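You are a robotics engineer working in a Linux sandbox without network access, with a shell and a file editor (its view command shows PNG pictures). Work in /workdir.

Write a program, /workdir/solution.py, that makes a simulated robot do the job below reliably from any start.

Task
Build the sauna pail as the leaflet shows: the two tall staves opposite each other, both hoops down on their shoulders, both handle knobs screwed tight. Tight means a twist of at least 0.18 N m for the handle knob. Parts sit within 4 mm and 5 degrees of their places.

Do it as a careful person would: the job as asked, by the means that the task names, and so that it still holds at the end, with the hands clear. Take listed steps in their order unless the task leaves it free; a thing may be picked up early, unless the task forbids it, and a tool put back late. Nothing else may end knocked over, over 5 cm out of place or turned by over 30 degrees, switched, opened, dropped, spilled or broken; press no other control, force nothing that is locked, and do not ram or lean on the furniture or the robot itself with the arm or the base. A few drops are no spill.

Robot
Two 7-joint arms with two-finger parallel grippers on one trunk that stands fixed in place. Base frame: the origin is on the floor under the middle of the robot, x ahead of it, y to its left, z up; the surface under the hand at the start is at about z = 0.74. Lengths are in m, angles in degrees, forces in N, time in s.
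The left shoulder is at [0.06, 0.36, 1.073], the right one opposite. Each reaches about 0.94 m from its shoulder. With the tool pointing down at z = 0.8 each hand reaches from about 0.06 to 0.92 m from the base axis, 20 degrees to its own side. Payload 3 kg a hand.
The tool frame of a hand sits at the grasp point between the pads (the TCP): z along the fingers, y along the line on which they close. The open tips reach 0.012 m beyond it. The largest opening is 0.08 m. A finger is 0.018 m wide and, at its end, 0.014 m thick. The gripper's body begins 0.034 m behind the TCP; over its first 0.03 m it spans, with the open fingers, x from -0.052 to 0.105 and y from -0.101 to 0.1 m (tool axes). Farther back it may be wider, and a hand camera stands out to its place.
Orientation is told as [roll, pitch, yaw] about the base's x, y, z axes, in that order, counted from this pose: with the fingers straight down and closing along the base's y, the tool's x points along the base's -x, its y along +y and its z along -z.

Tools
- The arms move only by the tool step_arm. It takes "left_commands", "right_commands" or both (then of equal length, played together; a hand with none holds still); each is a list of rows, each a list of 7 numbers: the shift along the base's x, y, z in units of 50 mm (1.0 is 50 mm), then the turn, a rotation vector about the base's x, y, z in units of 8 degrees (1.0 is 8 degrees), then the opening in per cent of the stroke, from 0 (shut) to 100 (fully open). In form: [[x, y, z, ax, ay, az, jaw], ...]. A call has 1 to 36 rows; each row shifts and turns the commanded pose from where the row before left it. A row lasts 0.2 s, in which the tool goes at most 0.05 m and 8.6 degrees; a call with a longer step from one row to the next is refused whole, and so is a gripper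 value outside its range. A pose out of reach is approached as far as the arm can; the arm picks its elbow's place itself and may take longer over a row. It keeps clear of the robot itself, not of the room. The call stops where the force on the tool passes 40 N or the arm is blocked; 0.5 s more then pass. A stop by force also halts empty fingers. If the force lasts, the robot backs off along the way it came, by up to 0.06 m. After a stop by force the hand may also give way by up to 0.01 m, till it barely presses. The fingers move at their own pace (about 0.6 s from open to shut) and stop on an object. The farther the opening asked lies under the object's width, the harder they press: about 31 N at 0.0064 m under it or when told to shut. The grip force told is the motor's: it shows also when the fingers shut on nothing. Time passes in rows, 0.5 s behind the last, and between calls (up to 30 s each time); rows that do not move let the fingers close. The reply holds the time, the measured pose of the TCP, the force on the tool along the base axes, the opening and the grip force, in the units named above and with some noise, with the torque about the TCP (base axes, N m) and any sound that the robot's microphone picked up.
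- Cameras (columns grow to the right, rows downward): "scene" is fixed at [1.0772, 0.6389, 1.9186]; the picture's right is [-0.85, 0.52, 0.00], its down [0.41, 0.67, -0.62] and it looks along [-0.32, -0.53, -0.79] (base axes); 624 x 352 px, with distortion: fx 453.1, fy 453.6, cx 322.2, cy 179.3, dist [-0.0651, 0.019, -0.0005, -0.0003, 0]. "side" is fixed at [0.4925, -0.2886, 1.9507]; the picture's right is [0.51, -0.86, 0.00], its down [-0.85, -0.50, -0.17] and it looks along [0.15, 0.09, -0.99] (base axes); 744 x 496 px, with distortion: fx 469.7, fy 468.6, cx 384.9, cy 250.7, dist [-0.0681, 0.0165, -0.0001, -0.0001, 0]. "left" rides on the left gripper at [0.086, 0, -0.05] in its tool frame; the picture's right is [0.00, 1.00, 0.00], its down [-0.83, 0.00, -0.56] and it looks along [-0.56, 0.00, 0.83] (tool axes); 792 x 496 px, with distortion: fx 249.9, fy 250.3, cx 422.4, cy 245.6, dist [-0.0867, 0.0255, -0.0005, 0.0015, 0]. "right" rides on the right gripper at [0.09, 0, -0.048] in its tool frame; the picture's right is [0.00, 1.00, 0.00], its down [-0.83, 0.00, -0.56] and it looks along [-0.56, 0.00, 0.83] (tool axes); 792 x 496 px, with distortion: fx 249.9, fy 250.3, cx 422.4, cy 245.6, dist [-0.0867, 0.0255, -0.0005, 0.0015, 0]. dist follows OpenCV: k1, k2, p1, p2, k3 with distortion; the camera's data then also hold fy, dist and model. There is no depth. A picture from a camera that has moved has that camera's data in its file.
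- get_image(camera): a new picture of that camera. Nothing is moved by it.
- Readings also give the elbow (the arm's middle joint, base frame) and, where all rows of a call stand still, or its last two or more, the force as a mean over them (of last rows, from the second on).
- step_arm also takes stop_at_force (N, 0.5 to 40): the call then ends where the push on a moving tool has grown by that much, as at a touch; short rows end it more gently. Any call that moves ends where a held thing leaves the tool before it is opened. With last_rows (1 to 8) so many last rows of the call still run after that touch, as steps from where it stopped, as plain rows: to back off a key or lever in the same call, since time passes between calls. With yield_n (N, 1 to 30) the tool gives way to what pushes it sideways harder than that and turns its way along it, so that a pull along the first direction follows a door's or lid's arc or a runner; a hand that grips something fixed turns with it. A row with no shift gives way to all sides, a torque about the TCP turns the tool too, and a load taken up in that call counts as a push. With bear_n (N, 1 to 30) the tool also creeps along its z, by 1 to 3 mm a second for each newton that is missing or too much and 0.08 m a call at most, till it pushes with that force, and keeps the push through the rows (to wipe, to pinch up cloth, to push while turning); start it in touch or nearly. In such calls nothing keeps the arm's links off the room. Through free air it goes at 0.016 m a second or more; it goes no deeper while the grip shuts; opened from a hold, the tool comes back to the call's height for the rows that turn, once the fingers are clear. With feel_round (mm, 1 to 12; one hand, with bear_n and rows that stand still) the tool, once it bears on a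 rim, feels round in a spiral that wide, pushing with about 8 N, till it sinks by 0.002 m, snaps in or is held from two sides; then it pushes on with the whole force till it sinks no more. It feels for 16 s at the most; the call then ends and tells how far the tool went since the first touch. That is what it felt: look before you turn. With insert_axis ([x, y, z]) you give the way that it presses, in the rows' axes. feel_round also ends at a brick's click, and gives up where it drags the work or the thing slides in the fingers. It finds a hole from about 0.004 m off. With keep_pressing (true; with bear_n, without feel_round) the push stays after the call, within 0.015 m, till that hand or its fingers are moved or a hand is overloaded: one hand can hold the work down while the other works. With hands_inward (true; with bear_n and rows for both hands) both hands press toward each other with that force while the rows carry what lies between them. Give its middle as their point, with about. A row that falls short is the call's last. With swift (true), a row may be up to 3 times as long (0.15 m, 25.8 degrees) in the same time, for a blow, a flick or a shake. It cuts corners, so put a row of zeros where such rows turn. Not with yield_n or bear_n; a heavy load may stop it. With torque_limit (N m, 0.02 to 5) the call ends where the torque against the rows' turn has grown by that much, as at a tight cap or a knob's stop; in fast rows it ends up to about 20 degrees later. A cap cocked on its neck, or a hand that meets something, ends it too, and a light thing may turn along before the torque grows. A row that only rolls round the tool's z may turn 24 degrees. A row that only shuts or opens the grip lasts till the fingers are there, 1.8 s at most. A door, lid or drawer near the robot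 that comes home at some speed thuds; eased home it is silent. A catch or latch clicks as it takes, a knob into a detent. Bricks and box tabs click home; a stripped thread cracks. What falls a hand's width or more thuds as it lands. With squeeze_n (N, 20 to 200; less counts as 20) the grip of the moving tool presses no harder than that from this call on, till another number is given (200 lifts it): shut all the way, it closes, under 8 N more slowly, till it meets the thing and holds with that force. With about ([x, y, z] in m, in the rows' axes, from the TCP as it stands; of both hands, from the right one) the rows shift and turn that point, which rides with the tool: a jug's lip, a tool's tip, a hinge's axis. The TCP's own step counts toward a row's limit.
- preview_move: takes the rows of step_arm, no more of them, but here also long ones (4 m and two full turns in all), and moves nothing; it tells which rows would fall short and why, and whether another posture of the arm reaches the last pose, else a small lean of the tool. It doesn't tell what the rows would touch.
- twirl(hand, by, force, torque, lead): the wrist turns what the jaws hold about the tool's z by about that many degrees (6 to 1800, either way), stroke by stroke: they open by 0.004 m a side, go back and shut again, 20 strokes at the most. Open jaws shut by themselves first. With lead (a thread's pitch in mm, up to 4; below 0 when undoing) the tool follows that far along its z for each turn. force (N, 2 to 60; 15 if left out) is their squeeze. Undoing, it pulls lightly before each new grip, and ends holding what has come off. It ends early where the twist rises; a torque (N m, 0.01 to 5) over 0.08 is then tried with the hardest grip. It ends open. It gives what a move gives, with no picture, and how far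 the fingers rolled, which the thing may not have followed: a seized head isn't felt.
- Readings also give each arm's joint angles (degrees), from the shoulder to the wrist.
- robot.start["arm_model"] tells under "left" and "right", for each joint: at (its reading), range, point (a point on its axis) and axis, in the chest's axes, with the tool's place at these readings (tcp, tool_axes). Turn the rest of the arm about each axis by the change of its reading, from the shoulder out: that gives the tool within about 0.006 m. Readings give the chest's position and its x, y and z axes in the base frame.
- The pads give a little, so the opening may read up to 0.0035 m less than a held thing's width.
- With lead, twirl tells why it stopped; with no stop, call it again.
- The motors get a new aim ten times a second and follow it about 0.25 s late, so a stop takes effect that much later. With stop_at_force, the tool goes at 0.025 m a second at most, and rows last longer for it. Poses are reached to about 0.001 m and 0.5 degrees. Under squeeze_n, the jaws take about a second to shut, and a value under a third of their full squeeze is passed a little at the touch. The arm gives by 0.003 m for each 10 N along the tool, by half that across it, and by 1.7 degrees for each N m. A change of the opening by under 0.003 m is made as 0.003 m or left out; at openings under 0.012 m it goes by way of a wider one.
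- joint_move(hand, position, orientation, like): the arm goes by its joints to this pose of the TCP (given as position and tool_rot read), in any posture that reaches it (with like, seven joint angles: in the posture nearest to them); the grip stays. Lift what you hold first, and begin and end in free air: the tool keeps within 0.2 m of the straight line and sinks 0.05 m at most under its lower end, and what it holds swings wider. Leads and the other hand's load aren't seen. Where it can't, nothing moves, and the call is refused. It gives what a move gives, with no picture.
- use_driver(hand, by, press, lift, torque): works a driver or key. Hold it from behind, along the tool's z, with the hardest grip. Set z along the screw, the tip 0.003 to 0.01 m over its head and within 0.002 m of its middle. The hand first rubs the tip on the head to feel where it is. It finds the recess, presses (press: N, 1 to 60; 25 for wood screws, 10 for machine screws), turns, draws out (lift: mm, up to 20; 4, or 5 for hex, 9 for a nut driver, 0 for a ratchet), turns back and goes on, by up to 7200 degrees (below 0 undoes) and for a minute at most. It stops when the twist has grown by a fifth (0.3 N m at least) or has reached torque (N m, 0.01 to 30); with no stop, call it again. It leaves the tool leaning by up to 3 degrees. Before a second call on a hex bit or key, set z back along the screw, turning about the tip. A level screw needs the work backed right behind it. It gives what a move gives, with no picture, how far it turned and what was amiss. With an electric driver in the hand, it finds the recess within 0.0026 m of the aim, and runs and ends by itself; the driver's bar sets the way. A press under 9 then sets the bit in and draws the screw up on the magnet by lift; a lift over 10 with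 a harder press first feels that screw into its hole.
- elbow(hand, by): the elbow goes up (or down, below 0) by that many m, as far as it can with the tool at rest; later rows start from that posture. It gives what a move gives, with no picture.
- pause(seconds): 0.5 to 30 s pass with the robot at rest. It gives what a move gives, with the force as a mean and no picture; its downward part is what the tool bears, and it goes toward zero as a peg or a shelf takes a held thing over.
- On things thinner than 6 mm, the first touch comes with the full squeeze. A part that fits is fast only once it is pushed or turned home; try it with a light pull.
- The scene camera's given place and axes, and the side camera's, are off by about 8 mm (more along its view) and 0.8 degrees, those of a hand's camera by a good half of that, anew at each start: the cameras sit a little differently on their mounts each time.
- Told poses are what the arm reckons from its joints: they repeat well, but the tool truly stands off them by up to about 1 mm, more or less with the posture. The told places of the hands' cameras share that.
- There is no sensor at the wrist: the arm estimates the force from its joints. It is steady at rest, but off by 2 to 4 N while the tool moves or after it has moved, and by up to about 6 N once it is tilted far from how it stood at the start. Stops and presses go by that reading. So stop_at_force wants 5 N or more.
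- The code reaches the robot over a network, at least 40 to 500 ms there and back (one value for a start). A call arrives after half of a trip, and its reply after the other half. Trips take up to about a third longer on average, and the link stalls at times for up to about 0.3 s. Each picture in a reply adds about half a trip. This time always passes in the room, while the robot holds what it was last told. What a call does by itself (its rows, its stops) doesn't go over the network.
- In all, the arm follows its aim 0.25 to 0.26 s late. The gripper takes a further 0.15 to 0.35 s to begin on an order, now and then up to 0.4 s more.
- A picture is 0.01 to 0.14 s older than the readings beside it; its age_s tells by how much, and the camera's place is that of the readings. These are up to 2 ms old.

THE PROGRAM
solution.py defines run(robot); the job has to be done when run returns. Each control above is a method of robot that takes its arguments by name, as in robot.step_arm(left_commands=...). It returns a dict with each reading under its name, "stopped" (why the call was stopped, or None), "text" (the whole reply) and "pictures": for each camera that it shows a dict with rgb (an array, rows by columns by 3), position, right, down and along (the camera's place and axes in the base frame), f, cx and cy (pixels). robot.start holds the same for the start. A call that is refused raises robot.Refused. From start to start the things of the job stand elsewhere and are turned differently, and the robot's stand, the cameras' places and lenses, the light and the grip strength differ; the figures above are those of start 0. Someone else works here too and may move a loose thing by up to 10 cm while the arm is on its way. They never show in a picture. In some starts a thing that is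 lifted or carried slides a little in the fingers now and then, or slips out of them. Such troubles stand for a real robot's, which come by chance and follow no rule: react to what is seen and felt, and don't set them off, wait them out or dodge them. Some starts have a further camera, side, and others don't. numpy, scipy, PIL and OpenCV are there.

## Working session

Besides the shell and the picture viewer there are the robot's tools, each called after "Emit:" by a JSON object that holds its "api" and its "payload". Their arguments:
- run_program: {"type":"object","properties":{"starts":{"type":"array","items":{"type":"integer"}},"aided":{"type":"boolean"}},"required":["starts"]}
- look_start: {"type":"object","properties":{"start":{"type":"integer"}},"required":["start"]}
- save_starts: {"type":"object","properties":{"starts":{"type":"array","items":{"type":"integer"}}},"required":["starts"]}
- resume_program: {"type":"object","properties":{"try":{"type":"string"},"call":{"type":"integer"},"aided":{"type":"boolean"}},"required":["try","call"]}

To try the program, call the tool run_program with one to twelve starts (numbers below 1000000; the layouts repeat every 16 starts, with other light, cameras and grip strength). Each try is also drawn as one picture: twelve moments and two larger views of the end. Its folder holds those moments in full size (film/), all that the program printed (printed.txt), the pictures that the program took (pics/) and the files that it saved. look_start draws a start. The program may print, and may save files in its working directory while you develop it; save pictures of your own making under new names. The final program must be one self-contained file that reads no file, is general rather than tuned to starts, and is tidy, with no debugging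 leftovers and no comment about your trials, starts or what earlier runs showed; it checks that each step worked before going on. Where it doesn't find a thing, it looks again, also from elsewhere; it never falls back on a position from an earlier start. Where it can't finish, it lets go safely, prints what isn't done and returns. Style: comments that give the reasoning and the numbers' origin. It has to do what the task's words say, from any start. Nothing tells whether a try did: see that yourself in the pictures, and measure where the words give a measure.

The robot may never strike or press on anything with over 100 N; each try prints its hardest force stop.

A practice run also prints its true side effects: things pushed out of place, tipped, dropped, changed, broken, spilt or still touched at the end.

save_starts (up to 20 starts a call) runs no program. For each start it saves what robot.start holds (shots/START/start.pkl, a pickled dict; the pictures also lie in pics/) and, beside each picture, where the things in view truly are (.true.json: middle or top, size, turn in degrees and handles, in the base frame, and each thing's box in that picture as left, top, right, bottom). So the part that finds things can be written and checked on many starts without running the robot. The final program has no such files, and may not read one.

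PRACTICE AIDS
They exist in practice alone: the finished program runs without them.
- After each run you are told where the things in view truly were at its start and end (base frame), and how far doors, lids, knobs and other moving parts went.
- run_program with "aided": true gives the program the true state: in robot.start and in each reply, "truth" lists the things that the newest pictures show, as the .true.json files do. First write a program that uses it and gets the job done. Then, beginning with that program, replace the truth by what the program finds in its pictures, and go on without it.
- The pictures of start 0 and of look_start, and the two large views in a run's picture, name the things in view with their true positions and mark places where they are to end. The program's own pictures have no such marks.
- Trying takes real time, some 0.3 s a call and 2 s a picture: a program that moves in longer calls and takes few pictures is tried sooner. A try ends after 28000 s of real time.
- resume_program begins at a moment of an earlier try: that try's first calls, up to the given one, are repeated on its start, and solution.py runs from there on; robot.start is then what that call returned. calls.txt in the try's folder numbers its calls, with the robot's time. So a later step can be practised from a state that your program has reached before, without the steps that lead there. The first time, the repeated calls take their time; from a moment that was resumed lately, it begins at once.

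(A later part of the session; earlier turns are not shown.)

```bash
cd /workdir; cat dev/src/50_bench.py
```

```text
# ------------------------------------------------------------------ the bench
# What is known of the things, and the skills that all steps share: travel, look, pick and place.

Grip = namedtuple("Grip", "pose width opening cost")  # the pose is the tool's, in the thing's frame
# Shares of matched outline. The staves' play costs a group of parts some of its share; a single
# thing needs more, since a bar that is shifted along itself still matches with its long edges.
SURE, CERTAIN = 0.65, 0.78
FEW = 15  # samples: with fewer in sight, a picture tells nothing of a thing
CLEAR = 0.016  # kept round the hand and its load on the way
SNUG = 0.003  # the least gap between the hand and what it works beside
CEILING = 1.25
TOLERANCE = 0.004  # the task's
# Flat pads fix a held thing but for sliding along them and turning about the closing line.
# A tall stave that has slid down to its round stud can turn about that as well.
IN_HAND = spread((1, 2, 1), (0.7, 1, 0.3))
SLID = spread((5, 2, 5), (0.7, 8, 0.3))
BY_THE_STUD = spread((5, 2, 5), (2, 8, 5))
LEANING = spread((0.3, 0.3, 0.5), (0.6, 0.6, 0.7))  # a tenon's play in its slot
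SETTLED = spread((0.5, 0.5, 0.5), (0.05, 0.05, 0.2))
# Aims (x, y, yaw) for a part that catches: the same once more, then about one clearance to each side.
NUDGES = [(0, 0, 0), (0, 0, 0), (0.0012, 0, 0.7), (-0.0012, 0, -0.7), (0, 0.0012, -0.7), (0, -0.0012, 0.7)]
# What a thing is made of, the yaws for the rough search, and the turns that only the edges tell apart.
HALF_TURN = range(0, 180, 4)
APPEARANCE = {BOTTOM: (WARM, [0], (0, -10, 10, -20, -30)), RACK: (WARM, HALF_TURN, (0, 180)), LINER: (BLACK, [0], [0]),
              WIDE_HOOP: (WARM, HALF_TURN, [0]), NARROW_HOOP: (WARM, HALF_TURN, [0]), BAR: (WARM, HALF_TURN, [0]),
              KNOB: (WARM, [0], (0, 20, 40))}


def on_table(pose):
    return frame((*pose[:2, 3], TABLE), yaw_of(pose))


class Bench:
    def __init__(self, robot):
        self.robot = robot
        self.left, self.right = Arm(robot, "left"), Arm(robot, "right")
        self.things = []
        self.area = None  # the part of the table that the things were found on

    def group(self, thing):
        return [thing] + [t for t in self.things if t.parent is thing]

    def room(self, without=()):
        return Room(t for t in self.things if t not in without)

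    # -------------------------------------------------------------- keeping clear

    @staticmethod
    def gaps(arm, pose, opening, room, load=None):
        """Free space from the arm and its load to each thing and, last, to the table; None out of reach."""
        posture = arm.posture(pose)
        if posture is None:
            return None
        bodies = arm.hand_bodies(pose, opening) + posture.bodies
        if load is not None:
            bodies.append((load.shape, pose @ load.local))
        return np.r_[room.gaps(bodies), min(carry(p, s.corners)[:, 2].min() for s, p in bodies) - TABLE]

    def column(self, arm, pose, opening, room, rise):
        """As gaps, for the hand coming straight down to a pose from `rise` above it, and what
        that posture costs: a swivelled elbow, an arm near its full stretch."""
        gaps = []
        for height in np.linspace(rise, 0, 2 + int(rise / 0.06)):
            gaps.append(self.gaps(arm, shifted(pose, height * UP), opening, room))
            if gaps[-1] is None:
                return None, np.inf
        postures = [arm.posture(shifted(pose, height * UP)) for height in (0, rise)]
        return np.min(gaps, axis=0), max((p.swivel / 30) ** 2 + max(0, p.stretch - 0.69) / 0.02 for p in postures)

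    def effort(self, arm, thing, pose, grip, rise=0.05):
        """What it costs to have the hand at this grip on a thing at that pose; infinite if it can't be."""
        gaps, cost = self.column(arm, pose @ grip.pose, grip.opening, self.room([thing]), rise)
        if gaps is None or gaps[:-1].min() < SNUG or gaps[-1] < 0.0005:
            return np.inf
        return cost + grip.cost + SNUG / gaps[:-1].min()

    def route(self, arm, goal):
        """Legs to a tool pose: straight up, across, straight down; the shortest way that is clear."""
        room, opening = self.room([arm.held]), arm.width if arm.held else max(arm.width, arm.opening)
        ends = [arm.pose, goal]

        def clear(pose):
            # Close to its ends the way is taken slowly, and may pass nearer.
            gaps = self.gaps(arm, pose, opening, room, arm.held)
            along = min(np.linalg.norm(pose[:2, 3] - p[:2, 3]) for p in ends)
            return gaps is not None and gaps.min() >= min(CLEAR, 0.006 + along / 4)

        def raised(pose, z):
            while z > pose[2, 3] and arm.posture(shifted(pose, (z - pose[2, 3]) * UP)) is None:
                z -= 0.005
            return shifted(pose, max(0, z - pose[2, 3]) * UP)

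        def passable(poses):
            path, last_joint = [], arm.joints[6]
            for a, b in zip(poses, poses[1:]):
                line, last_joint = arm.line(a, b, last_joint, 0.02, 10)
                path += line
            return all(clear(pose) for first in (3, 1, 0, 2) for pose in path[first::4])

        # A way may bend once, at any stage of the hand's turn. It costs the rows that it takes.
        ways, bends = [], [np.zeros(3)] + [size * heading(a) for a in range(0, 360, 45) for size in (0.07, 0.14)]
        turning = [arm.pose] + arm.line(arm.pose, goal, arm.joints[6], np.inf)[0]
        for z in np.arange(min(p[2, 3] for p in ends), CEILING, 0.015):
            start, end = (raised(p, z) for p in ends)
            if clear(start) and clear(end):
                a, b, turn = start[:3, 3], end[:3, 3], len(turning) - 1
                climb = (a[2] + b[2]) / NEAR
                ways.append((climb + np.hypot(np.linalg.norm(b - a) / FREE, turn), [start, end]))
                for middle, bend, done in itertools.product((a, (a + b) / 2, b), bends, {0, turn // 2, turn}):
                    via = middle + bend
                    cost = np.hypot(np.linalg.norm(via - a) / FREE, done) + np.hypot(np.linalg.norm(b - via) / FREE, turn - done)
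                    ways.append((climb + cost + 3, [start, placed(turning[done], via), end]))
                # A long turn may need a detour to where the arm reaches with the hand any way round.
                via = (a + b) / 2 - arm.shoulder
                via = arm.shoulder + 0.5 * unit(via * (1, 1, 0)) + via * UP
                cost = (np.linalg.norm(via - a) + np.linalg.norm(via - b)) / FREE + turn
                ways.append((climb + cost + 6, [start] + [placed(turning[done], via) for done in (0, turn // 2, turn)] + [end]))
        for _, poses in sorted(ways, key=lambda way: way[0]):
            if clear(poses[1]) and passable(poses):
                return [(poses[0], NEAR)] + [(pose, FREE) for pose in poses[1:]] + [(goal, NEAR)]
        raise Trouble(f"no clear way for the {arm.name} arm")

    def travel(self, arm, goal):
        arm.go(*self.route(arm, goal), rest=1)
        # The arm swivels its elbow down to get round its joints' limits, and leaves it there.
        posture = arm.posture(arm.pose)
        if posture is not None and arm.elbow[2] < posture.elbow[2] - 0.015:
            arm.read(self.robot.elbow(hand=arm.name, by=float(posture.elbow[2] - arm.elbow[2])))

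    def park(self, arm):
        """Off to the arm's own side, short of the table and above everything on it."""
        pose = tool((0.45, np.copysign(0.5, arm.shoulder[1]), 1.12))
        if apart(arm.pose, pose)[0] > 0.02:
            self.travel(arm, pose)

    # -------------------------------------------------------------- looking

    def shown(self, thing, views):
        """Whether the pictures show the thing, and what rests on it, at its present pose."""
        group = self.group(thing)
        share, count = match(group, views, self.things)
        return count >= FEW and share >= (SURE if thing.parent or len(group) > 1 else CERTAIN)

    def track(self, thing, views, freedom=STANDING, reach=0.004, start=None):
        """Corrects the thing's pose, if the pictures show it near where it is thought to be. The fit
        sets out from what is known without it, level on the table, so that errors don't add up."""
        before = thing.pose
        thing.pose = on_table(before) if start is None else start
        fit(thing, views, self.things, freedom, reach)
        if self.shown(thing, views):
            return True
        thing.pose = before
        return False

    def search(self, thing, views, freedom=STANDING):
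        """Looks all over the table for a thing, in whatever turn."""
        before, group = thing.pose, self.group(thing)
        others = [t for t in self.things if t not in group]
        material, yaws, turns = APPEARANCE[thing.shape]
        best = SURE if len(group) > 1 else CERTAIN, None
        for pose in candidates(group, views, material, yaws, others):
            for turn in turns:
                thing.pose = frame(pose[:3, 3], turn) @ frame(-pose[:3, 3]) @ pose
                fit(thing, views, others + group, freedom, reach=0.008)
                share, count = match(group, views, others + group)
                if count >= FEW and share > best[0] and Room(others).gaps([(thing.shape, thing.pose)]).min(initial=1) > -0.003:
                    best = share, thing.pose
        thing.pose = before if best[1] is None else best[1]
        return best[1] is not None

    def viewpoint(self, arm, target, yaw, lean, height):
        """A tool pose over the target, or as near to that as the arm can safely get."""
        inward = unit((arm.shoulder - target) * (1, 1, 0))
        for rise, back in sorted(itertools.product(np.arange(0, 0.25, 0.05), repeat=2), key=sum):
            pose = tool(target + back * inward + (height + rise) * UP, yaw, lean)
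            gaps, cost = self.column(arm, pose, STROKE, self.room([arm.held]), 0.05)
            if cost < 1 and gaps.min() >= 0.025:
                return pose
        return None

    def views_of(self, arm, target, angles, height, back=0.0):
        """Pictures with the hand at each (yaw, lean), over the target or `back` from it on the camera's side."""
        views = []
        for yaw, lean in angles:
            pose = self.viewpoint(arm, target - back * heading(yaw), yaw, lean, height)
            if pose is not None:
                self.travel(arm, pose)
                views.append(arm.look())
        return views

    def confirm(self, arm, thing, views):
        """Makes sure of a thing's place before the hand comes nearer. If someone has moved it, it
        is sought, and the step has to be planned anew."""
        if not self.track(thing, views):
            if not self.search(thing, views):
                self.seek(arm, thing)
            raise Trouble(f"the {thing.name} is not where it was")

    def seek(self, arm, thing):
        """Looks for a thing from high over its last place, and then over the whole table."""
        low, high = self.area
        views = []
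        for (x, y), yaw in [(thing.position[:2], 0), (thing.position[:2], 90)] + [
                ((low[0] + 0.1, low[1] + share * (high[1] - low[1])), 0) for share in (0.5, 0.15, 0.85)]:
            views += self.views_of(arm, np.array([x, y, TABLE]), [(yaw, 0)], 0.3)
            if views and self.search(thing, views):
                return True
        return False

    def follow(self, arm, views):
        """Corrects the pose of the held thing in the fingers."""
        thing, pivot = arm.held, tool(arm.position, tool_angles(arm.pose)[0])

        def trial(slide, swing, freedom, reach):
            thing.pose = pivot @ frame((0, 0, slide), pitch=swing) @ inverse(pivot) @ arm.pose @ arm.grasp
            fit(thing, views, self.things, freedom, reach, pivot)
            return (*match([thing], views, self.things), thing.local)

        before = thing.local
        share, count, local = trial(0, 0, IN_HAND, 0.004)
        if count >= FEW and share < CERTAIN:
            # It may have slid down the pads, as far as a stud is long, or swung about the closing line.
            freedom = BY_THE_STUD if arm.width < arm.grip.width - 0.003 else SLID
            slid = max((trial(slide, swing, freedom, 0.008) for slide in np.arange(0, 0.04, 0.009) for swing in (0, -7, 7, -15, 15)),
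                       key=lambda result: result[0] * min(result[1], count))
            if slid[0] * min(slid[1] / count, 1) > max(SURE, share + 0.15):
                share, count, arm.grasp = slid
                local = arm.grasp
        arm.in_sight = count < FEW or share >= SURE  # the pail hides what goes down beside it
        thing.local = local if count >= FEW and share >= SURE else before

    # -------------------------------------------------------------- handling

    def pick(self, arm, thing, grip, lift=0.05):
        """Hovers over the thing, looks once more, takes it, lifts it clear and sees how it hangs."""
        top = carry(thing.pose, thing.shape.corners)[:, 2].max()
        rise = max(0.0, top - (thing.pose @ grip.pose)[2, 3]) + 0.035  # the fingertips stay 20 mm over it
        arm.opening = grip.opening
        self.travel(arm, shifted(thing.pose @ grip.pose, rise * UP))
        self.confirm(arm, thing.parent or thing, [arm.look()])
        pose = thing.pose @ grip.pose
        arm.go((shifted(pose, rise * UP), NEAR), (pose, 0.01))
        arm.set_opening(0.0)
        arm.held, arm.grip, arm.grasp, arm.source, arm.target = thing, grip, inverse(grip.pose), thing.place, None
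        thing.place = Place(arm.grasp, arm)
        if arm.dropped or abs(arm.width - grip.width) > 0.003:
            raise Lost(arm)
        arm.go((shifted(pose, lift * UP), NEAR), rest=1)
        self.follow(arm, [arm.look()])

    def release(self, arm, place):
        arm.held.place, arm.held = place, None
        arm.set_opening(arm.grip.opening)

    @staticmethod
    def holding(arm, seat, offset=(0, 0, 0), yaw=0):
        """The tool pose that puts the held thing at that offset from a seat."""
        return seat.pose @ frame(offset, yaw) @ inverse(arm.held.local)

    def suits(self, arm, seat, rise=0.03):
        """Whether the thing can be seated as it now sits in the fingers. A knob has to lie on the wrist's axis."""
        grip = arm.grip._replace(pose=inverse(arm.grasp))
        slide, swing = apart(grip.pose, arm.grip.pose)
        if slide < 0.002 and swing < 2:
            return arm.in_sight
        return arm.in_sight and arm.held.shape is not KNOB and self.effort(arm, arm.held, seat.pose, grip, rise) < np.inf

    def watch(self, arm, seat):
        """Looks at the held thing on its way to a seat, and gives the picture."""
        view = arm.look()
        self.follow(arm, [view])
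        if seat is not arm.source and not self.suits(arm, seat):
            raise Trouble(f"the {arm.held.name} has slid in the fingers")
        return view

    def lower(self, arm, seat, stops, surveyed=False):
        """Brings the held thing down onto a seat and lets go. It looks at each stop, which is an
        offset from the seat, and then goes exactly over the next one before it sinks. A thing
        that catches may just tilt in the fingers, unfelt, so the picture has to show it down.
        It shows the thing and the seat together, so that most errors of the camera cancel."""
        thing, base = arm.held, seat.parent

        def look():
            views = [self.watch(arm, seat)]
            if not surveyed:
                self.track(base, views, SETTLED, reach=0.002, start=base.pose)

        self.travel(arm, self.holding(arm, seat, stops[0]))
        views = [self.watch(arm, seat)]
        if not surveyed:
            self.confirm(arm, base, views)
        for here, there in zip(stops, stops[1:] + [(0, 0, -0.003)]):
            for x, y, yaw in NUDGES:
                above, below = (self.holding(arm, seat, (there[0] + x, there[1] + y, z), yaw) for z in (here[2], there[2]))
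                arm.touch(above, below)
                if thing.shape in (SHORT, TALL) and 0.002 < thing.excess(seat) < TENON - 0.0025:
                    arm.touch(below, force=20)  # the tenon has entered, but binds
                look()
                say('excess', thing.name, round(1e3 * thing.excess(seat), 1), 'of', round(1e3 * there[2]), delta(seat.pose, thing.pose))
                if thing.excess(seat) < max(there[2] + 0.005, TOLERANCE):
                    break
                back = max(0.002, self.holding(arm, seat, here)[2, 3] - arm.position[2])
                arm.go((shifted(arm.pose, back * UP), FINE), rest=1)
                look()
            else:
                raise Trouble(f"the {thing.name} is caught")
        self.release(arm, seat)

    def put_down(self, arm, pose):
        """Sets the held thing on the table."""
        place = Place(pose)
        self.travel(arm, self.holding(arm, place, (0, 0, 0.03)))
        self.follow(arm, [arm.look()])
        arm.touch(self.holding(arm, place, (0, 0, -0.002)))
        self.release(arm, place)

    def free_places(self, thing, turns=range(-90, 90, 15), pitch=0.025):
        """Poses for a thing between the others on the table, those nearest to its own first."""
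        room, here = self.room(self.group(thing)), on_table(thing.pose)
        shifts = pitch * np.arange(-12, 13)
        for x, y, turn in sorted(itertools.product(shifts, shifts, turns), key=lambda p: np.linalg.norm((p[0], p[1], p[2] / 900))):
            pose = frame(here[:3, 3] + (x, y, 0), yaw_of(here) + turn)
            corners = carry(pose, thing.shape.corners)[:, :2]
            if ((corners > self.area[0]) & (corners < self.area[1])).all():
                if room.gaps([(thing.shape, pose)]).min() > 0.008:
                    yield pose
```

```bash
cd /workdir; cat dev/src/60_job.py dev/src/90_run.py; cat dev/debug.py dev/build.py
```

```text
# ------------------------------------------------------------------ the job

def stave_grips(tall):
    """Across the thickness near the top, either way round. Leaning the hand over, and gripping
    5 mm off the middle, lets it pass close by a tall stave's neck."""
    x, z, width = (-0.0004, NECK_HEIGHT - 0.009, 0.010) if tall else (0.0006, STAVE_HEIGHT - 0.014, 0.012)
    angles = [(-20, 0), (-30, 0), (-40, 0)] if tall else [(0, 0), (-14, 0), (14, 0), (-30, 0.005)]
    return [Grip(tool(-offset * heading(yaw) + (x, 0, z), yaw, lean), width, 0.036, abs(lean) / 60)
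            for yaw in (-90, 90) for lean, offset in angles]


def ear_grips(radius, z, leans):
    """The camera is over the hoop's middle, and the hand leans outward."""
    return [Grip(frame(yaw=ear) @ tool((radius, 0, z), 0, lean), 0.0136, 0.04, abs(lean - leans[0]) / 30)
            for ear in (0, 180) for lean in leans]


def wall_grips(radius, z, turns, leans):
    """One finger inside a round wall and one outside."""
    return [Grip(frame(yaw=turn) @ tool((radius, 0, z), yaw, lean), 0.0025, 0.03, abs(lean) / 60)
            for turn in turns for yaw in (-90, 90) for lean in leans]


def bar_grips(offsets, leans):
    """Across the width; towards an end where the pail leaves no room for the hand in the middle."""
    return [Grip(frame(yaw=yaw) @ tool((x, 0, 0.016 if lean else 0.0135), 0, lean), 0.0256, 0.045, abs(x) / 0.05 + abs(lean) / 40)
            for yaw in (0, 180) for x in offsets for lean in leans]


PAST_EARS = [turn for turn in range(0, 360, 15) if abs(wrap(turn, 180)) > 20]
GRIPS = {WIDE_HOOP: ear_grips(0.108, 0.017, (37, 45)),
         NARROW_HOOP: ear_grips(0.0995, 0.0135, (0, 10)),
         LINER: wall_grips(LINER_RADIUS - 0.0015, LINER_HEIGHT + 0.001, range(0, 360, 30), [0]),
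         BAR: bar_grips([0], (0, 15)),
         KNOB: [Grip(tool((0, 0, 0.015), yaw), 0.029, 0.05, 0) for yaw in range(0, 360, 60)]}
SPARE_GRIPS = {WIDE_HOOP: wall_grips(0.092, 0.017, PAST_EARS, (0, -30, 30)),
               NARROW_HOOP: wall_grips(0.088, 0.016, PAST_EARS, (0, -30, 30)),
               BAR: bar_grips((0, -0.03, 0.03, -0.06, 0.06, -0.086, 0.086), (0, -20, 20, -40, 40, 55))}
STAVE_GRIPS = {SHORT: stave_grips(False), TALL: stave_grips(True)}
STAVE_LIFT = TENON + STAVE_HEIGHT + 0.02  # takes a tenon over the short staves
FINGERTIP = 0.012
TIGHT = 0.25  # N m: the 0.18 asked for, and twice the error of the reading
SCREWED = spread((1.5, 1.5, 2), (0.1, 0.1, 10))
NUDGES = [(0, 0, 0), (0, 0, 0), (0.0012, 0, 0.7), (-0.0012, 0, -0.7), (0, 0.0012, -0.7), (0, -0.0012, 0.7)]
NEAR_ENOUGH = 0.695  # from the right shoulder; the upright hand reaches 0.79 m


class Job(Bench):
    def __init__(self, robot):
        super().__init__(robot)
        somewhere = frame(TABLE * UP)
        self.pail = Thing("pail", BOTTOM, somewhere)
        self.rack = Thing("rack", RACK, somewhere)
        self.wide = Thing("wide hoop", WIDE_HOOP, somewhere)
        self.narrow = Thing("narrow hoop", NARROW_HOOP, somewhere)
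        self.liner = Thing("liner", LINER, somewhere)
        self.bar = Thing("handle bar", BAR, somewhere)
        self.knobs = [Thing("knob", KNOB, somewhere) for _ in range(2)]
        self.staves = [Thing("short stave", SHORT, slot, self.rack) for slot in RACK_SLOTS]
        self.filled = {}  # slot number: stave; the tall staves go into 0 and 6
        self.slot = None  # where the stave in the hand is to go
        self.screwing = None
        self.tight = []

    # -------------------------------------------------------------- finding the parts

    def overview(self):
        """Pictures of the table from above everything on it, with the hand turned three ways."""
        views = []
        for x, y, yaw in ((0.6, -0.45, 0), (0.7, -0.2, -70), (0.6, 0.05, 10), (0.7, -0.2, 100)):
            self.right.go((tool((x, y, 1.11), yaw), FREE), rest=1)
            views.append(self.right.look())
        return views

    def find_parts(self):
        for arm in (self.left, self.right):
            arm.go((shifted(arm.pose, (1.12 - arm.position[2]) * UP), FREE))
        self.park(self.left)
        views = self.overview()
        # The camera's mount is unknown so far: find the bottom in one picture, then fit both to all.
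        if not self.search(self.pail, views[:1], freedom=spread((10, 10, 8), (0.5, 0.5, 10))):
            raise Trouble("the pail's bottom is not to be seen")
        self.pail.pose = on_table(self.pail.pose)
        self.things.append(self.pail)
        for count in range(1, len(views) + 1):
            fit(self.pail, views[:count], self.things, reach=0.012, calibrate=True)
        self.things += [self.rack] + self.staves
        if not self.search(self.rack, views):
            raise Trouble("the rack is not to be seen")
        for stave in sorted(self.staves, key=lambda stave: self.neck_seen(stave, views))[-2:]:
            stave.name, stave.shape = "tall stave", TALL
        for thing in [self.liner, self.wide, self.narrow, self.bar] + self.knobs:
            if not self.search(thing, views):
                raise Trouble(f"the {thing.name} is not to be seen")
            self.things.append(thing)
        room = self.room()
        self.area = room.low[:, :2].min(axis=0), room.high[:, :2].max(axis=0)
        self.calibrate(self.right, self.pail, [(180, -20), (70, 0), (-50, -25)], views)

    def neck_seen(self, stave, views):
        neck = Thing("neck", NECK, stave.pose)
        return match([neck], views, self.things + [neck])[0]

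    def calibrate(self, arm, thing, angles, views=()):
        """Close looks at a thing's slots from several sides tell how the camera sits on the hand."""
        views = list(views) + self.views_of(arm, thing.position, angles, 0.13)
        for reach in (0.015, 0.005):
            thing.pose = on_table(thing.pose)
            fit(thing, views, self.things, reach=reach, calibrate=True)
        if self.match(thing, views) < SURE:
            raise Trouble(f"the pictures of the {thing.name} don't agree")
        arm.calibrated = True

    def use(self, arm):
        self.park(self.left if arm is self.right else self.right)
        if not arm.calibrated:
            self.calibrate(arm, self.rack, [(0, 0), (90, -15), (-90, -15), (-170, 0)])

    def bring_near(self):
        """Draws the bottom, under two fingertips, to where the right hand reaches its far side."""
        arm = self.right
        away = (self.pail.position - arm.shoulder) * (1, 1, 0)
        if np.linalg.norm(away) < NEAR_ENOUGH + 0.005:
            return
        shift = NEAR_ENOUGH * unit(away) - away
        back = np.clip(np.linalg.norm(away) - 0.75, 0.01, 0.06)
        pose = tool(self.pail.position - back * unit(away) + (BOTTOM_HEIGHT + FINGERTIP) * UP, bearing(away))
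        arm.opening = 0.06
        self.travel(arm, shifted(pose, 0.025 * UP))
        self.confirm(arm, self.pail, [arm.look()])
        arm.touch(shifted(pose, -0.004 * UP))
        arm.step(arm.rows([(shifted(arm.pose, shift), 0.006)]), bear_n=10)
        self.pail.pose = shifted(self.pail.pose, shift)
        arm.go((shifted(arm.pose, 0.1 * UP), NEAR), rest=1)
        self.confirm(arm, self.pail, [arm.look()])
        if np.linalg.norm((self.pail.position - arm.shoulder)[:2]) > NEAR_ENOUGH + 0.015:
            raise Trouble("the pail's bottom did not follow")

    # -------------------------------------------------------------- staves

    def plan_staves(self):
        """The cheapest (stave, grip, slot) sequence in the leaflet's order, or None. Whether a grip
        can be used depends on which staves stand near it then, in the rack and in the pail."""
        arm = self.right
        waiting = [s for s in self.staves if s.parent is self.rack]
        sites = [Thing("slot", TALL if k % 6 == 0 else SHORT, slot, self.pail) for k, slot in enumerate(SLOTS)] + waiting
        others = [t for t in self.things if t not in self.staves]
        ways = {}
        for k, site in enumerate(sites):
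            room = Room(sites + others)
            for n, grip in enumerate(STAVE_GRIPS[site.shape] if k not in self.filled else []):
                rise = 0.08 if site.shape is TALL and k < 12 else STAVE_LIFT
                gaps, cost = self.column(arm, site.pose @ grip.pose, grip.opening, room, rise)
                if gaps is not None and gaps[len(sites):].min() > SNUG:
                    ways[k, n] = cost + grip.cost, {m for m in range(len(sites)) if m != k and gaps[m] < SNUG}
        moves = {}
        for (source, n), (slot, m) in itertools.product(ways, ways):
            if slot < 12 <= source and n == m and sites[source].shape is sites[slot].shape:
                (one, beside), (two, near) = ways[source, n], ways[slot, n]
                moves.setdefault((source, slot), []).append((one + two, n, (beside | near) - {source, slot}))
        known = {}

        def best(taken):
            empty = [[k for k in ks if k not in taken] for ks in ((0, 6), range(1, 6), range(7, 12))]
            slots = empty[0] or next((side for side in empty[1:] if 0 < len(side) < 5), empty[1] + empty[2])
            if slots and taken not in known:
                known[taken] = np.inf, None
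                for source, slot in itertools.product(taken, slots):
                    free = [(cost, n) for cost, n, blocks in moves.get((source, slot), []) if taken.isdisjoint(blocks)]
                    if free:
                        cost, n = min(free)
                        after, rest = best(taken ^ {source, slot})
                        cost += after + 0.5 * ({(slot - 1) % 12, (slot + 1) % 12} <= taken)  # a tight fit
                        if cost < known[taken][0]:
                            known[taken] = cost, [(sites[source], STAVE_GRIPS[sites[source].shape][n], slot)] + rest
            return known[taken] if slots else (0.0, [])

        return best(frozenset(self.filled) | frozenset(range(12, len(sites))))

    def choose_handle(self):
        """Numbers the slots so that the tall staves stand about 25 degrees left of the right arm's
        line of reach: then its last joint has room for all the others."""
        start = self.pail.pose
        wish = bearing(self.pail.position - self.right.shoulder) + 25
        for turn in sorted(range(0, 360, 30), key=lambda t: abs(wrap(yaw_of(start) + t - wish)))[:4]:
            self.pail.pose = start @ frame(yaw=turn)
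            if self.plan_staves()[1] is not None:
                return True
        return False

    def next_stave(self):
        arm = self.right
        if arm.held is None:
            if not self.filled:
                self.bring_near()
                self.choose_handle()
            _, plan = self.plan_staves()
            if plan is None:
                raise Trouble("the staves are out of reach")
            stave, grip, self.slot = plan[0]
            self.pick(arm, stave, grip)
        stave, seat = arm.held, SLOTS[self.slot]
        # The staves are wedges: 6 mm further out there are 3 mm more between the neighbours.
        self.lower(arm, seat, [(0.006, 0, 0.06 if stave.shape is TALL else STAVE_LIFT), (0.006, 0, TENON + 0.006)])
        self.release(arm, self.pail, seat)
        self.filled[self.slot] = stave

    # -------------------------------------------------------------- putting parts on

    def sight(self, arm, first=False):
        """Looks at the held thing and the pail together, so that most errors of the camera cancel."""
        views = [arm.look()]
        self.follow(arm, views)
        if first:
            self.confirm(arm, self.pail, views)
        else:
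            self.track(self.pail, views, SETTLED, reach=0.002, start=self.pail.pose)

    def holding(self, arm, seat, offset=(0, 0, 0)):
        """The tool pose that puts the held thing at that offset from its seat in the pail."""
        return self.pail.pose @ seat @ frame(offset) @ inverse(arm.held.local)

    def excess(self, thing, seat):
        """How far the thing's highest-standing corner is over where it belongs."""
        corners = thing.shape.corners
        return (carry(thing.pose, corners) - carry(self.pail.pose @ seat, corners))[:, 2].max()

    def lower(self, arm, seat, stops, surveyed=False):
        """Brings the held thing down onto its seat in the pail. It looks at each stop, which is an
        offset from the seat, and then goes exactly over the next one before it sinks. A thing
        that catches may just tilt in the fingers, unfelt, so the picture has to show it down."""
        thing = arm.held

        def look(first=False):
            self.follow(arm, [arm.look()]) if surveyed else self.sight(arm, first)

        self.travel(arm, self.holding(arm, seat, stops[0]))
        look(first=True)
        for here, there in zip(stops, stops[1:] + [(0, 0, -0.003)]):
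            for x, y, yaw in NUDGES:
                aim = seat @ frame((x, y, 0), yaw)
                arm.touch(self.holding(arm, aim, (*there[:2], here[2])), self.holding(arm, aim, there))
                if thing.shape in STAVE_GRIPS and 0.002 < self.excess(thing, seat) < TENON - 0.0025:
                    arm.touch(self.holding(arm, aim, there), force=20)  # the tenon has entered, but binds
                look()
                say('excess', thing.name, round(1e3 * self.excess(thing, seat), 1), 'of', round(1e3 * there[2]), delta(self.pail.pose @ seat, thing.pose))
                if self.excess(thing, seat) < max(there[2], -0.002) + 0.005:
                    break
                back = max(0.002, self.holding(arm, seat, here)[2, 3] - arm.position[2])
                arm.go((shifted(arm.pose, back * UP), FINE), rest=1)
                look()
            else:
                raise Trouble(f"the {thing.name} is caught")

    def fetch(self, thing, seats, rise):
        """Takes the thing with a grip that suits one of its seats, too. Gives the arm and that seat.
        Where no such grip can be had as it lies, it is first laid down elsewhere."""
        arms = (self.right, self.left)
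        if thing.parent in arms:
            arm = thing.parent
            return arm, min(seats, key=lambda seat: self.effort(arm, thing, self.pail.pose @ seat, arm.grip, rise))
        ways = [(self.effort(arm, thing, self.pail.pose @ seat, grip, rise) + (arm is self.left), arm, grip, seat)
                for arm, grip, seat in itertools.product(arms, GRIPS[thing.shape], seats)]
        ways = sorted((way for way in ways if way[0] < np.inf), key=lambda way: way[0])

        def cheapest(ways, pose):
            best = np.inf, None
            for way in ways:
                if way[0] < best[0]:
                    best = min(best, (way[0] + self.effort(way[1], thing, pose, way[2]), way[1:]), key=lambda b: b[0])
            return best[1]

        if ways and cheapest(ways, thing.pose) is None:
            spares = [(self.effort(arm, thing, thing.pose, grip), arm, grip)
                      for arm in arms for grip in SPARE_GRIPS.get(thing.shape, GRIPS[thing.shape])]
< truncated lines 278-315 >
...((*(one + two)[:2] / 2, seat[2, 3]), yaw_of(seat) + bearing(one - two))
        self.lower(arm, seat, [(0, 0, 0.04), (0, 0, 0.027), (0, 0, 0.014)], surveyed=True)
        self.release(arm, self.pail, seat)

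    def survey(self, arm, places, slots):
        """The tall staves have some play, and the held thing hides their studs: so it is moved
        to either side, and each stave's lean is measured."""
        views = []
        for place in places:
            self.travel(arm, self.holding(arm, place))
            views.append(arm.look())
            self.follow(arm, views[-1:])
        self.confirm(arm, self.pail, views)
        for slot in slots:
            self.track(self.filled[slot], views, LEANING, start=self.pail.pose @ SLOTS[slot])

    # -------------------------------------------------------------- knobs

    def start_knob(self, knob, slot):
        """Sets the knob on the stud, which enters its thread by about 2 mm."""
        seats = [SLOTS[slot] @ frame(STUD_HEIGHT * UP, yaw) for yaw in range(0, 360, 60)]
        arm, _ = self.fetch(knob, seats, 0.03)
        turned = frame(STUD_HEIGHT * UP, -tool_angles(arm.grip.pose)[0])  # the camera over the pail's middle
        self.survey(arm, [SLOTS[slot] @ frame((-0.015, side, 0.02)) @ turned for side in (0.035, -0.035)], [slot])
        seat = placed(SLOTS[slot] @ turned, carry(self.filled[slot].local, STUD_HEIGHT * UP))
        self.travel(arm, self.holding(arm, seat, (0, 0, 0.008)))
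        self.follow(arm, [arm.look()])
        heights = []
        for y in (0.006, 0):
            aside = y * arm.pose[:3, 1]
            arm.touch(*(shifted(self.holding(arm, seat, (0, 0, z)), aside) for z in (0.004, -0.006)))
            arm.step(arm.still(4), bear_n=6)
            heights.append(arm.position[2])
            say('knob touch', delta(self.pail.pose @ seat, knob.pose))
            if y:
                arm.go((shifted(arm.pose, 0.005 * UP), FINE), rest=1)
                self.follow(arm, [arm.look()])
        say('knob depth', round(1e3 * (heights[0] - heights[1]), 1))
        knob.rest_on(self.pail)
        arm.held, self.screwing = None, arm

    def set_knob(self, knob, slot):
        if knob.parent is not self.pail:
            self.start_knob(knob, slot)
        arm = self.screwing
        # Six turns of an M6 thread, in calls of a minute at most.
        for _ in range(6):
            if arm.read(self.robot.twirl(hand=arm.name, by=1800, force=15, torque=0.12, lead=1.0))["stopped"]:
                break
        arm.set_opening(0.044)
        arm.go((shifted(arm.pose, 0.015 * UP), FINE), rest=1)
        seat = self.filled[slot].local @ frame((NECK_HEIGHT + BAR_HEIGHT) * UP)
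        views, found = [arm.look()], []
        self.confirm(arm, self.pail, views)
        for yaw in (0, 20, 40):
            knob.local = seat @ frame(yaw=yaw)
            fit(knob, views, self.things, SCREWED, 0.003)
            found.append((self.match(knob, views), knob.local))
        share, knob.local = max(found, key=lambda result: result[0])
        say('knob seen', round(share, 2), delta(seat, knob.local))
        if share < SURE or self.excess(knob, seat) > 0.003:
            raise Trouble("the knob is not down on the bar")
        twist = self.tighten(arm, knob)
        say('knob twist', twist)
        self.tight.append(knob)

    def tighten(self, arm, knob):
        """Short strokes, each with a new grip, till one of them takes the full twist. Gives the
        highest twist that the knob has taken."""
        yaw = tool_angles(arm.pose)[0] + arm.sense * (arm.joints[6] - arm.last_joint.mean()) + 45
        pose, best = tool(knob.position + 0.0155 * UP, yaw), 0.0
        arm.go((shifted(pose, 0.015 * UP), FINE), (pose, FINE))
        for stroke in range(16):
            # If the pail keeps turning along, aiming 3 mm lower presses it on the table.
            press = 0.003 * (stroke >= 8)
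            arm.set_opening(0.0)
            arm.step([[0, 0, -press / 2 / 0.05, 0, 0, -3 / 8, 0]] * 2 + arm.still(1))
            # The reading's error changes by 0.1 N m as the arm moves, but not as the fingers let go.
            loaded = arm.twist
            arm.set_opening(0.044)
            best = max(best, loaded - arm.twist)
            say('stroke', round(loaded - arm.twist, 2))
            if best >= TIGHT:
                break
            if press:
                arm.go((shifted(arm.pose, press * UP), FINE))
        return best

    # -------------------------------------------------------------- the order of work

    def recover(self):
        for arm in (self.left, self.right):
            if arm.held is not None:
                arm.read(self.robot.pause(seconds=1))
            if arm.dropped:
                thing = arm.held
                self.release(arm)
                thing.pose = on_table(thing.pose)
                checkpoint('dropped')
                if thing.shape in STAVE_GRIPS:
                    self.views_of(arm, thing.position, [(0, 0), (90, 0)], 0.3)
                    raise KeyError('stave dropped')
                if not self.seek(arm, thing):
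                    raise KeyError('lost')
            elif arm.held is None and arm.opening == 0:
                arm.set_opening(min(STROKE, arm.width + 0.03))

    def attempt(self, step, *arguments):
        for tries_left in range(2, -1, -1):
            try:
                return step(*arguments)
            except Trouble:
                self.recover()
                if not tries_left:
                    raise

    def build(self):
        if not self.things:
            self.find_parts()
        while len(self.filled) < 12:
            self.attempt(self.next_stave)
        for hoop in (self.wide, self.narrow):
            if hoop.parent is not self.pail:
                self.attempt(self.set_hoop, hoop)
        if self.liner.parent is not self.pail:
            self.attempt(self.set_liner)
        if self.bar.parent is not self.pail:
            self.attempt(self.set_bar)
        for knob, slot in zip(self.knobs, (6, 0)):
            if knob not in self.tight:
                self.attempt(self.set_knob, knob, slot)
        checkpoint('inspect')
        self.views_of(self.right, self.pail.position + 0.15 * UP, [(0, -30), (100, -30), (-100, -30)], 0.15)
        self.park(self.right)


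def run(robot):
    Job(robot).build()


# ===================== DEV ONLY =====================
import pickle, time, base64, traceback
_run = run
class Tap:
    def __init__(s, robot): s.r = robot; s.n = 0; s.clock = 0; s.start = robot.start; s.Refused = robot.Refused; s.log = open('log.txt', 'w')
    def __getattr__(s, name):
        def call(**kw):
            rep = getattr(s.r, name)(**kw); s.n += 1; s.clock = rep.get('clock', s.clock); s.last = rep
            h = kw.get('hand') or ('left' if 'left_commands' in kw else 'right')
            if name != 'get_image' and h + '_position' in rep:
                s.log.write(f"#{s.n} t={s.clock:.1f} {name} {h} rows={len(kw.get(h + '_commands', []))} { {k: v for k, v in kw.items() if 'commands' not in k and k != 'hand'} } p={rep[h + '_position']} r={rep[h + '_tool_rot']} F={rep[h + '_contact_force']} M={rep[h + '_moment']} w={rep[h + '_gripper_width']} g={rep[h + '_gripper_force']} q={np.round(rep[h + '_joint angles']).astype(int).tolist()} stop={rep['stopped']}\n")
                extra = [l for l in rep['text'].splitlines() if l.strip() and not l.split(':')[0].strip().startswith(('left_', 'right_', 'clock', 'chest'))]
                if extra: s.log.write('    ' + ' | '.join(extra)[:600] + '\n')
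            else: s.log.write(f"#{s.n} {name} {kw if name == 'get_image' else rep.get('text', '')[:300]}\n")
            s.log.flush()
            return rep
        return call
def say(*a): TAP.log.write('  > ' + ' '.join(map(str, a)) + '\n'); TAP.log.flush()
def show(t): return f"{t.name} {np.round(t.position*1e3,1)} yaw {yaw_of(t.pose):.1f} tilt {tilt_of(t.pose):.1f}"
def delta(a, b):
    d = inverse(a) @ b; return f"{np.round(d[:3,3]*1e3,1)} {np.round(Rotation.from_matrix(d[:3,:3]).as_rotvec(degrees=True),1)}"
SHAPES = {k: v for k, v in list(globals().items()) if isinstance(v, Shape)}
class Pick(pickle.Pickler):
    def persistent_id(s, o):
        if isinstance(o, Shape): return next((k for k, v in SHAPES.items() if v is o), None)
        if isinstance(o, Tap): return 'robot'
class Unpick(pickle.Unpickler):
    def persistent_load(s, k): return TAP if k == 'robot' else SHAPES[k]
def plain(job):
    ts = job.things
    def ref(v):
        if isinstance(v, Thing): return ('T', next(i for i, t in enumerate(allt) if t is v))
        if isinstance(v, Place): return ('P', (v.local, ref(v.parent)))
        if isinstance(v, Arm): return ('A', v.name)
        if isinstance(v, Grip): return ('G', tuple(v))
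        if isinstance(v, list): return ('L', [ref(x) for x in v])
        if isinstance(v, dict): return ('D', {k: ref(x) for k, x in v.items()})
        return ('V', v)
    allt = [job.pail, job.rack, job.wide, job.narrow, job.liner, job.bar] + job.knobs + job.staves
    T = [(t.name, next((k for k, v in SHAPES.items() if v is t.shape), None), t.local, ref(t.parent)) for t in allt]
    J = {k: ref(v) for k, v in vars(job).items() if k not in ('robot', 'left', 'right', 'views')}
    A = {a.name: {k: ref(v) for k, v in vars(a).items() if k != 'robot'} for a in (job.left, job.right)}
    return dict(T=T, J=J, A=A)
def restore(job, st):
    allt = [job.pail, job.rack, job.wide, job.narrow, job.liner, job.bar] + job.knobs + job.staves
    def de(r):
        k, v = r
        return allt[v] if k == 'T' else Place(v[0], de(v[1])) if k == 'P' else Grip(*v) if k == 'G' else getattr(job, v) if k == 'A' else [de(x) for x in v] if k == 'L' else {a: de(x) for a, x in v.items()} if k == 'D' else v
    for t, (n, s, l, p) in zip(allt, st['T']): t.name, t.shape, t.local, t.parent = n, SHAPES[s] if s else t.shape, l, de(p)
    for k, v in st['J'].items():
        if not isinstance(getattr(type(job), k, None), property): setattr(job, k, de(v))
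    for n, a in st['A'].items():
        for k, v in a.items(): setattr(getattr(job, n), k, de(v))
def checkpoint(tag):
    if TAP: pickle.dump(plain(JOB), open(f'state_{TAP.n:03d}.pkl', 'wb')); say('STATE', TAP.n, tag)
def overlay(view, group, things, scale=1.5):
    P, T, O, K = view.outline(group, things); im = cv2.resize(view.lens['rgb'], None, fx=scale, fy=scale, interpolation=cv2.INTER_CUBIC)
    if len(P):
        off, slope, c = view.edges(P, T, O, K, 0.002); u = (view.project(P) + .5) * scale - .5
        ok = (np.abs(off) < np.maximum(1.5, 0.0012 * np.linalg.norm(slope, axis=1))) & (c > 1.5 * FAINT)
        for p, g, k in zip(u, ok, K): cv2.circle(im, (int(round(p[0])), int(round(p[1]))), 1, ((0, 255, 0) if k != 2 else (0, 255, 255)) if g else ((255, 0, 0) if k != 2 else (255, 0, 255)), -1)
    return np.ascontiguousarray(im[::-1, ::-1])
def hook(cls, name, after=None, before=None):
    if not hasattr(cls, name): return
    old = getattr(cls, name)
    def new(self, *a, **k):
        c = before(self, *a, **k) if before else None
        r = old(self, *a, **k)
        if after: after(self, c, r, *a, **k)
        return r
    setattr(cls, name, new)
def _looked(arm, c, view):
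    view.n = TAP.n; lens = dict(view.lens); lens['rgb'] = cv2.imencode('.png', lens['rgb'])[1]
    pickle.dump(dict(lens=lens, arm=arm.name, state=plain(JOB), truth=TAP.last.get('truth')), open(f'look_{TAP.n:03d}.pkl', 'wb'))
def _tracked(job, c, ok, thing, views, *a, **k):
    m = match(job.group(thing), views, job.things)
    say('track', thing.name, 'ok' if ok else 'FAILED', f'{m[0]:.2f} n={m[1]:.0f}', 'moved', delta(c, thing.pose), '->', show(thing))
def _searched(job, c, ok, thing, views, *a, **k):
    ts = job.things + [t for t in job.group(thing) if t not in job.things]; m = match(job.group(thing), views, ts)
    say('search', ok, f'{m[0]:.2f} n={m[1]:.0f}', show(thing))
TAP = JOB = None
def install():
    hook(Arm, 'look', _looked)
    hook(Bench, 'track', _tracked, lambda j, t, *a, **k: t.pose)
    hook(Bench, 'search', _searched)
    hook(Bench, 'follow', lambda j, c, ok, arm, views: say('follow', arm.held.name, 'ok' if arm.in_sight else 'FAILED', '%.2f n=%.0f' % match([arm.held], views, j.things), 'SLID' * (c is not arm.grasp), 'in hand', delta(arm.grip.pose @ np.eye(4), inverse(arm.held.local))), lambda j, arm, v: arm.grasp)
    hook(Bench, 'pick', before=lambda j, arm, t, g, *a, **k: say('PICK', arm.name, show(t), np.round(tool_angles(g.pose)), np.round(g.pose[:3, 3], 3)))
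    hook(Bench, 'travel', lambda j, c, r, arm, goal, *a, **k: say('arrived', delta(goal, arm.pose), 'posture', (lambda p: p and (round(p.last_joint), round(p.swivel), round(p.stretch, 3), np.round(p.elbow, 2)))(arm.posture(goal)), 'elbow', np.round(arm.elbow, 2)))
    hook(Job, 'calibrate', lambda j, c, r, arm, *a, **k: say('mount', arm.name, delta(np.eye(4), arm.mount), show(j.pail)))
    for n in MARKS: hook(Job, n, before=lambda j, *a, n=n, **k: checkpoint(n + ' ' + ' '.join(x.name if isinstance(x, Thing) else str(np.round(tool_angles(x.pose))) if isinstance(x, Grip) else str(x) if isinstance(x, int) else '' for x in a)))
    old = Trouble.__init__
    def init(self, *a): old(self, *a); say('TROUBLE', *a)
    Trouble.__init__ = init
MARKS = ['place_bottom', 'make_room', 'next_stave', 'set_hoop', 'set_liner', 'set_bar', 'set_knob', 'inspect', 'locate', 'finish', 'tighten']
def run(robot):
    global TAP
    TAP = Tap(robot); install(); old = Job.__init__
    def init(self, robot):
        global JOB
        JOB = self
        if RESUME:
            now = robot.start; st, first, n = pickle.loads(base64.b64decode(RESUME)); robot.start = first; TAP.n = n
            old(self, robot); restore(self, st)
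        else: old(self, robot)
    Job.__init__ = init
    try: (MAIN if 'MAIN' in globals() else _run)(TAP)
    except Exception as e:
        where = ' < '.join(f'{f.name}:{f.lineno}' for f in traceback.extract_tb(e.__traceback__)[::-1] if f.name not in ('new', 'run'))
        say('EXC', repr(e), where); print('EXC', repr(e)[:200], where[:200])
    checkpoint('end'); print('calls', TAP.n, 'clock', TAP.clock, 'cpu', round(time.process_time()))
# usage: build.py final | dev [main.py] [run_folder call]
import sys,glob,pickle,base64,re,shutil
src=''.join(open(f).read() for f in sorted(glob.glob('/workdir/dev/src/*.py')))
if sys.argv[1]!='final':
    args=sys.argv[2:]; src+=open('/workdir/dev/debug.py').read()
    if args and args[0].endswith('.py'): src+=open(args.pop(0)).read()
    res=None
    if args:
        st=pickle.load(open(f'{args[0]}/state_{int(args[1]):03d}.pkl','rb'))
        first=pickle.load(open('/workdir/shots/0/start.pkl','rb'))
        for p in first['pictures'].values(): p.pop('rgb')
        res=base64.b64encode(pickle.dumps((st,first,int(args[1])))).decode()
    src+=f'\nRESUME = {res!r}\n'
compile(src,'solution.py','exec'); open('/workdir/solution.py','w').write(src)
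```

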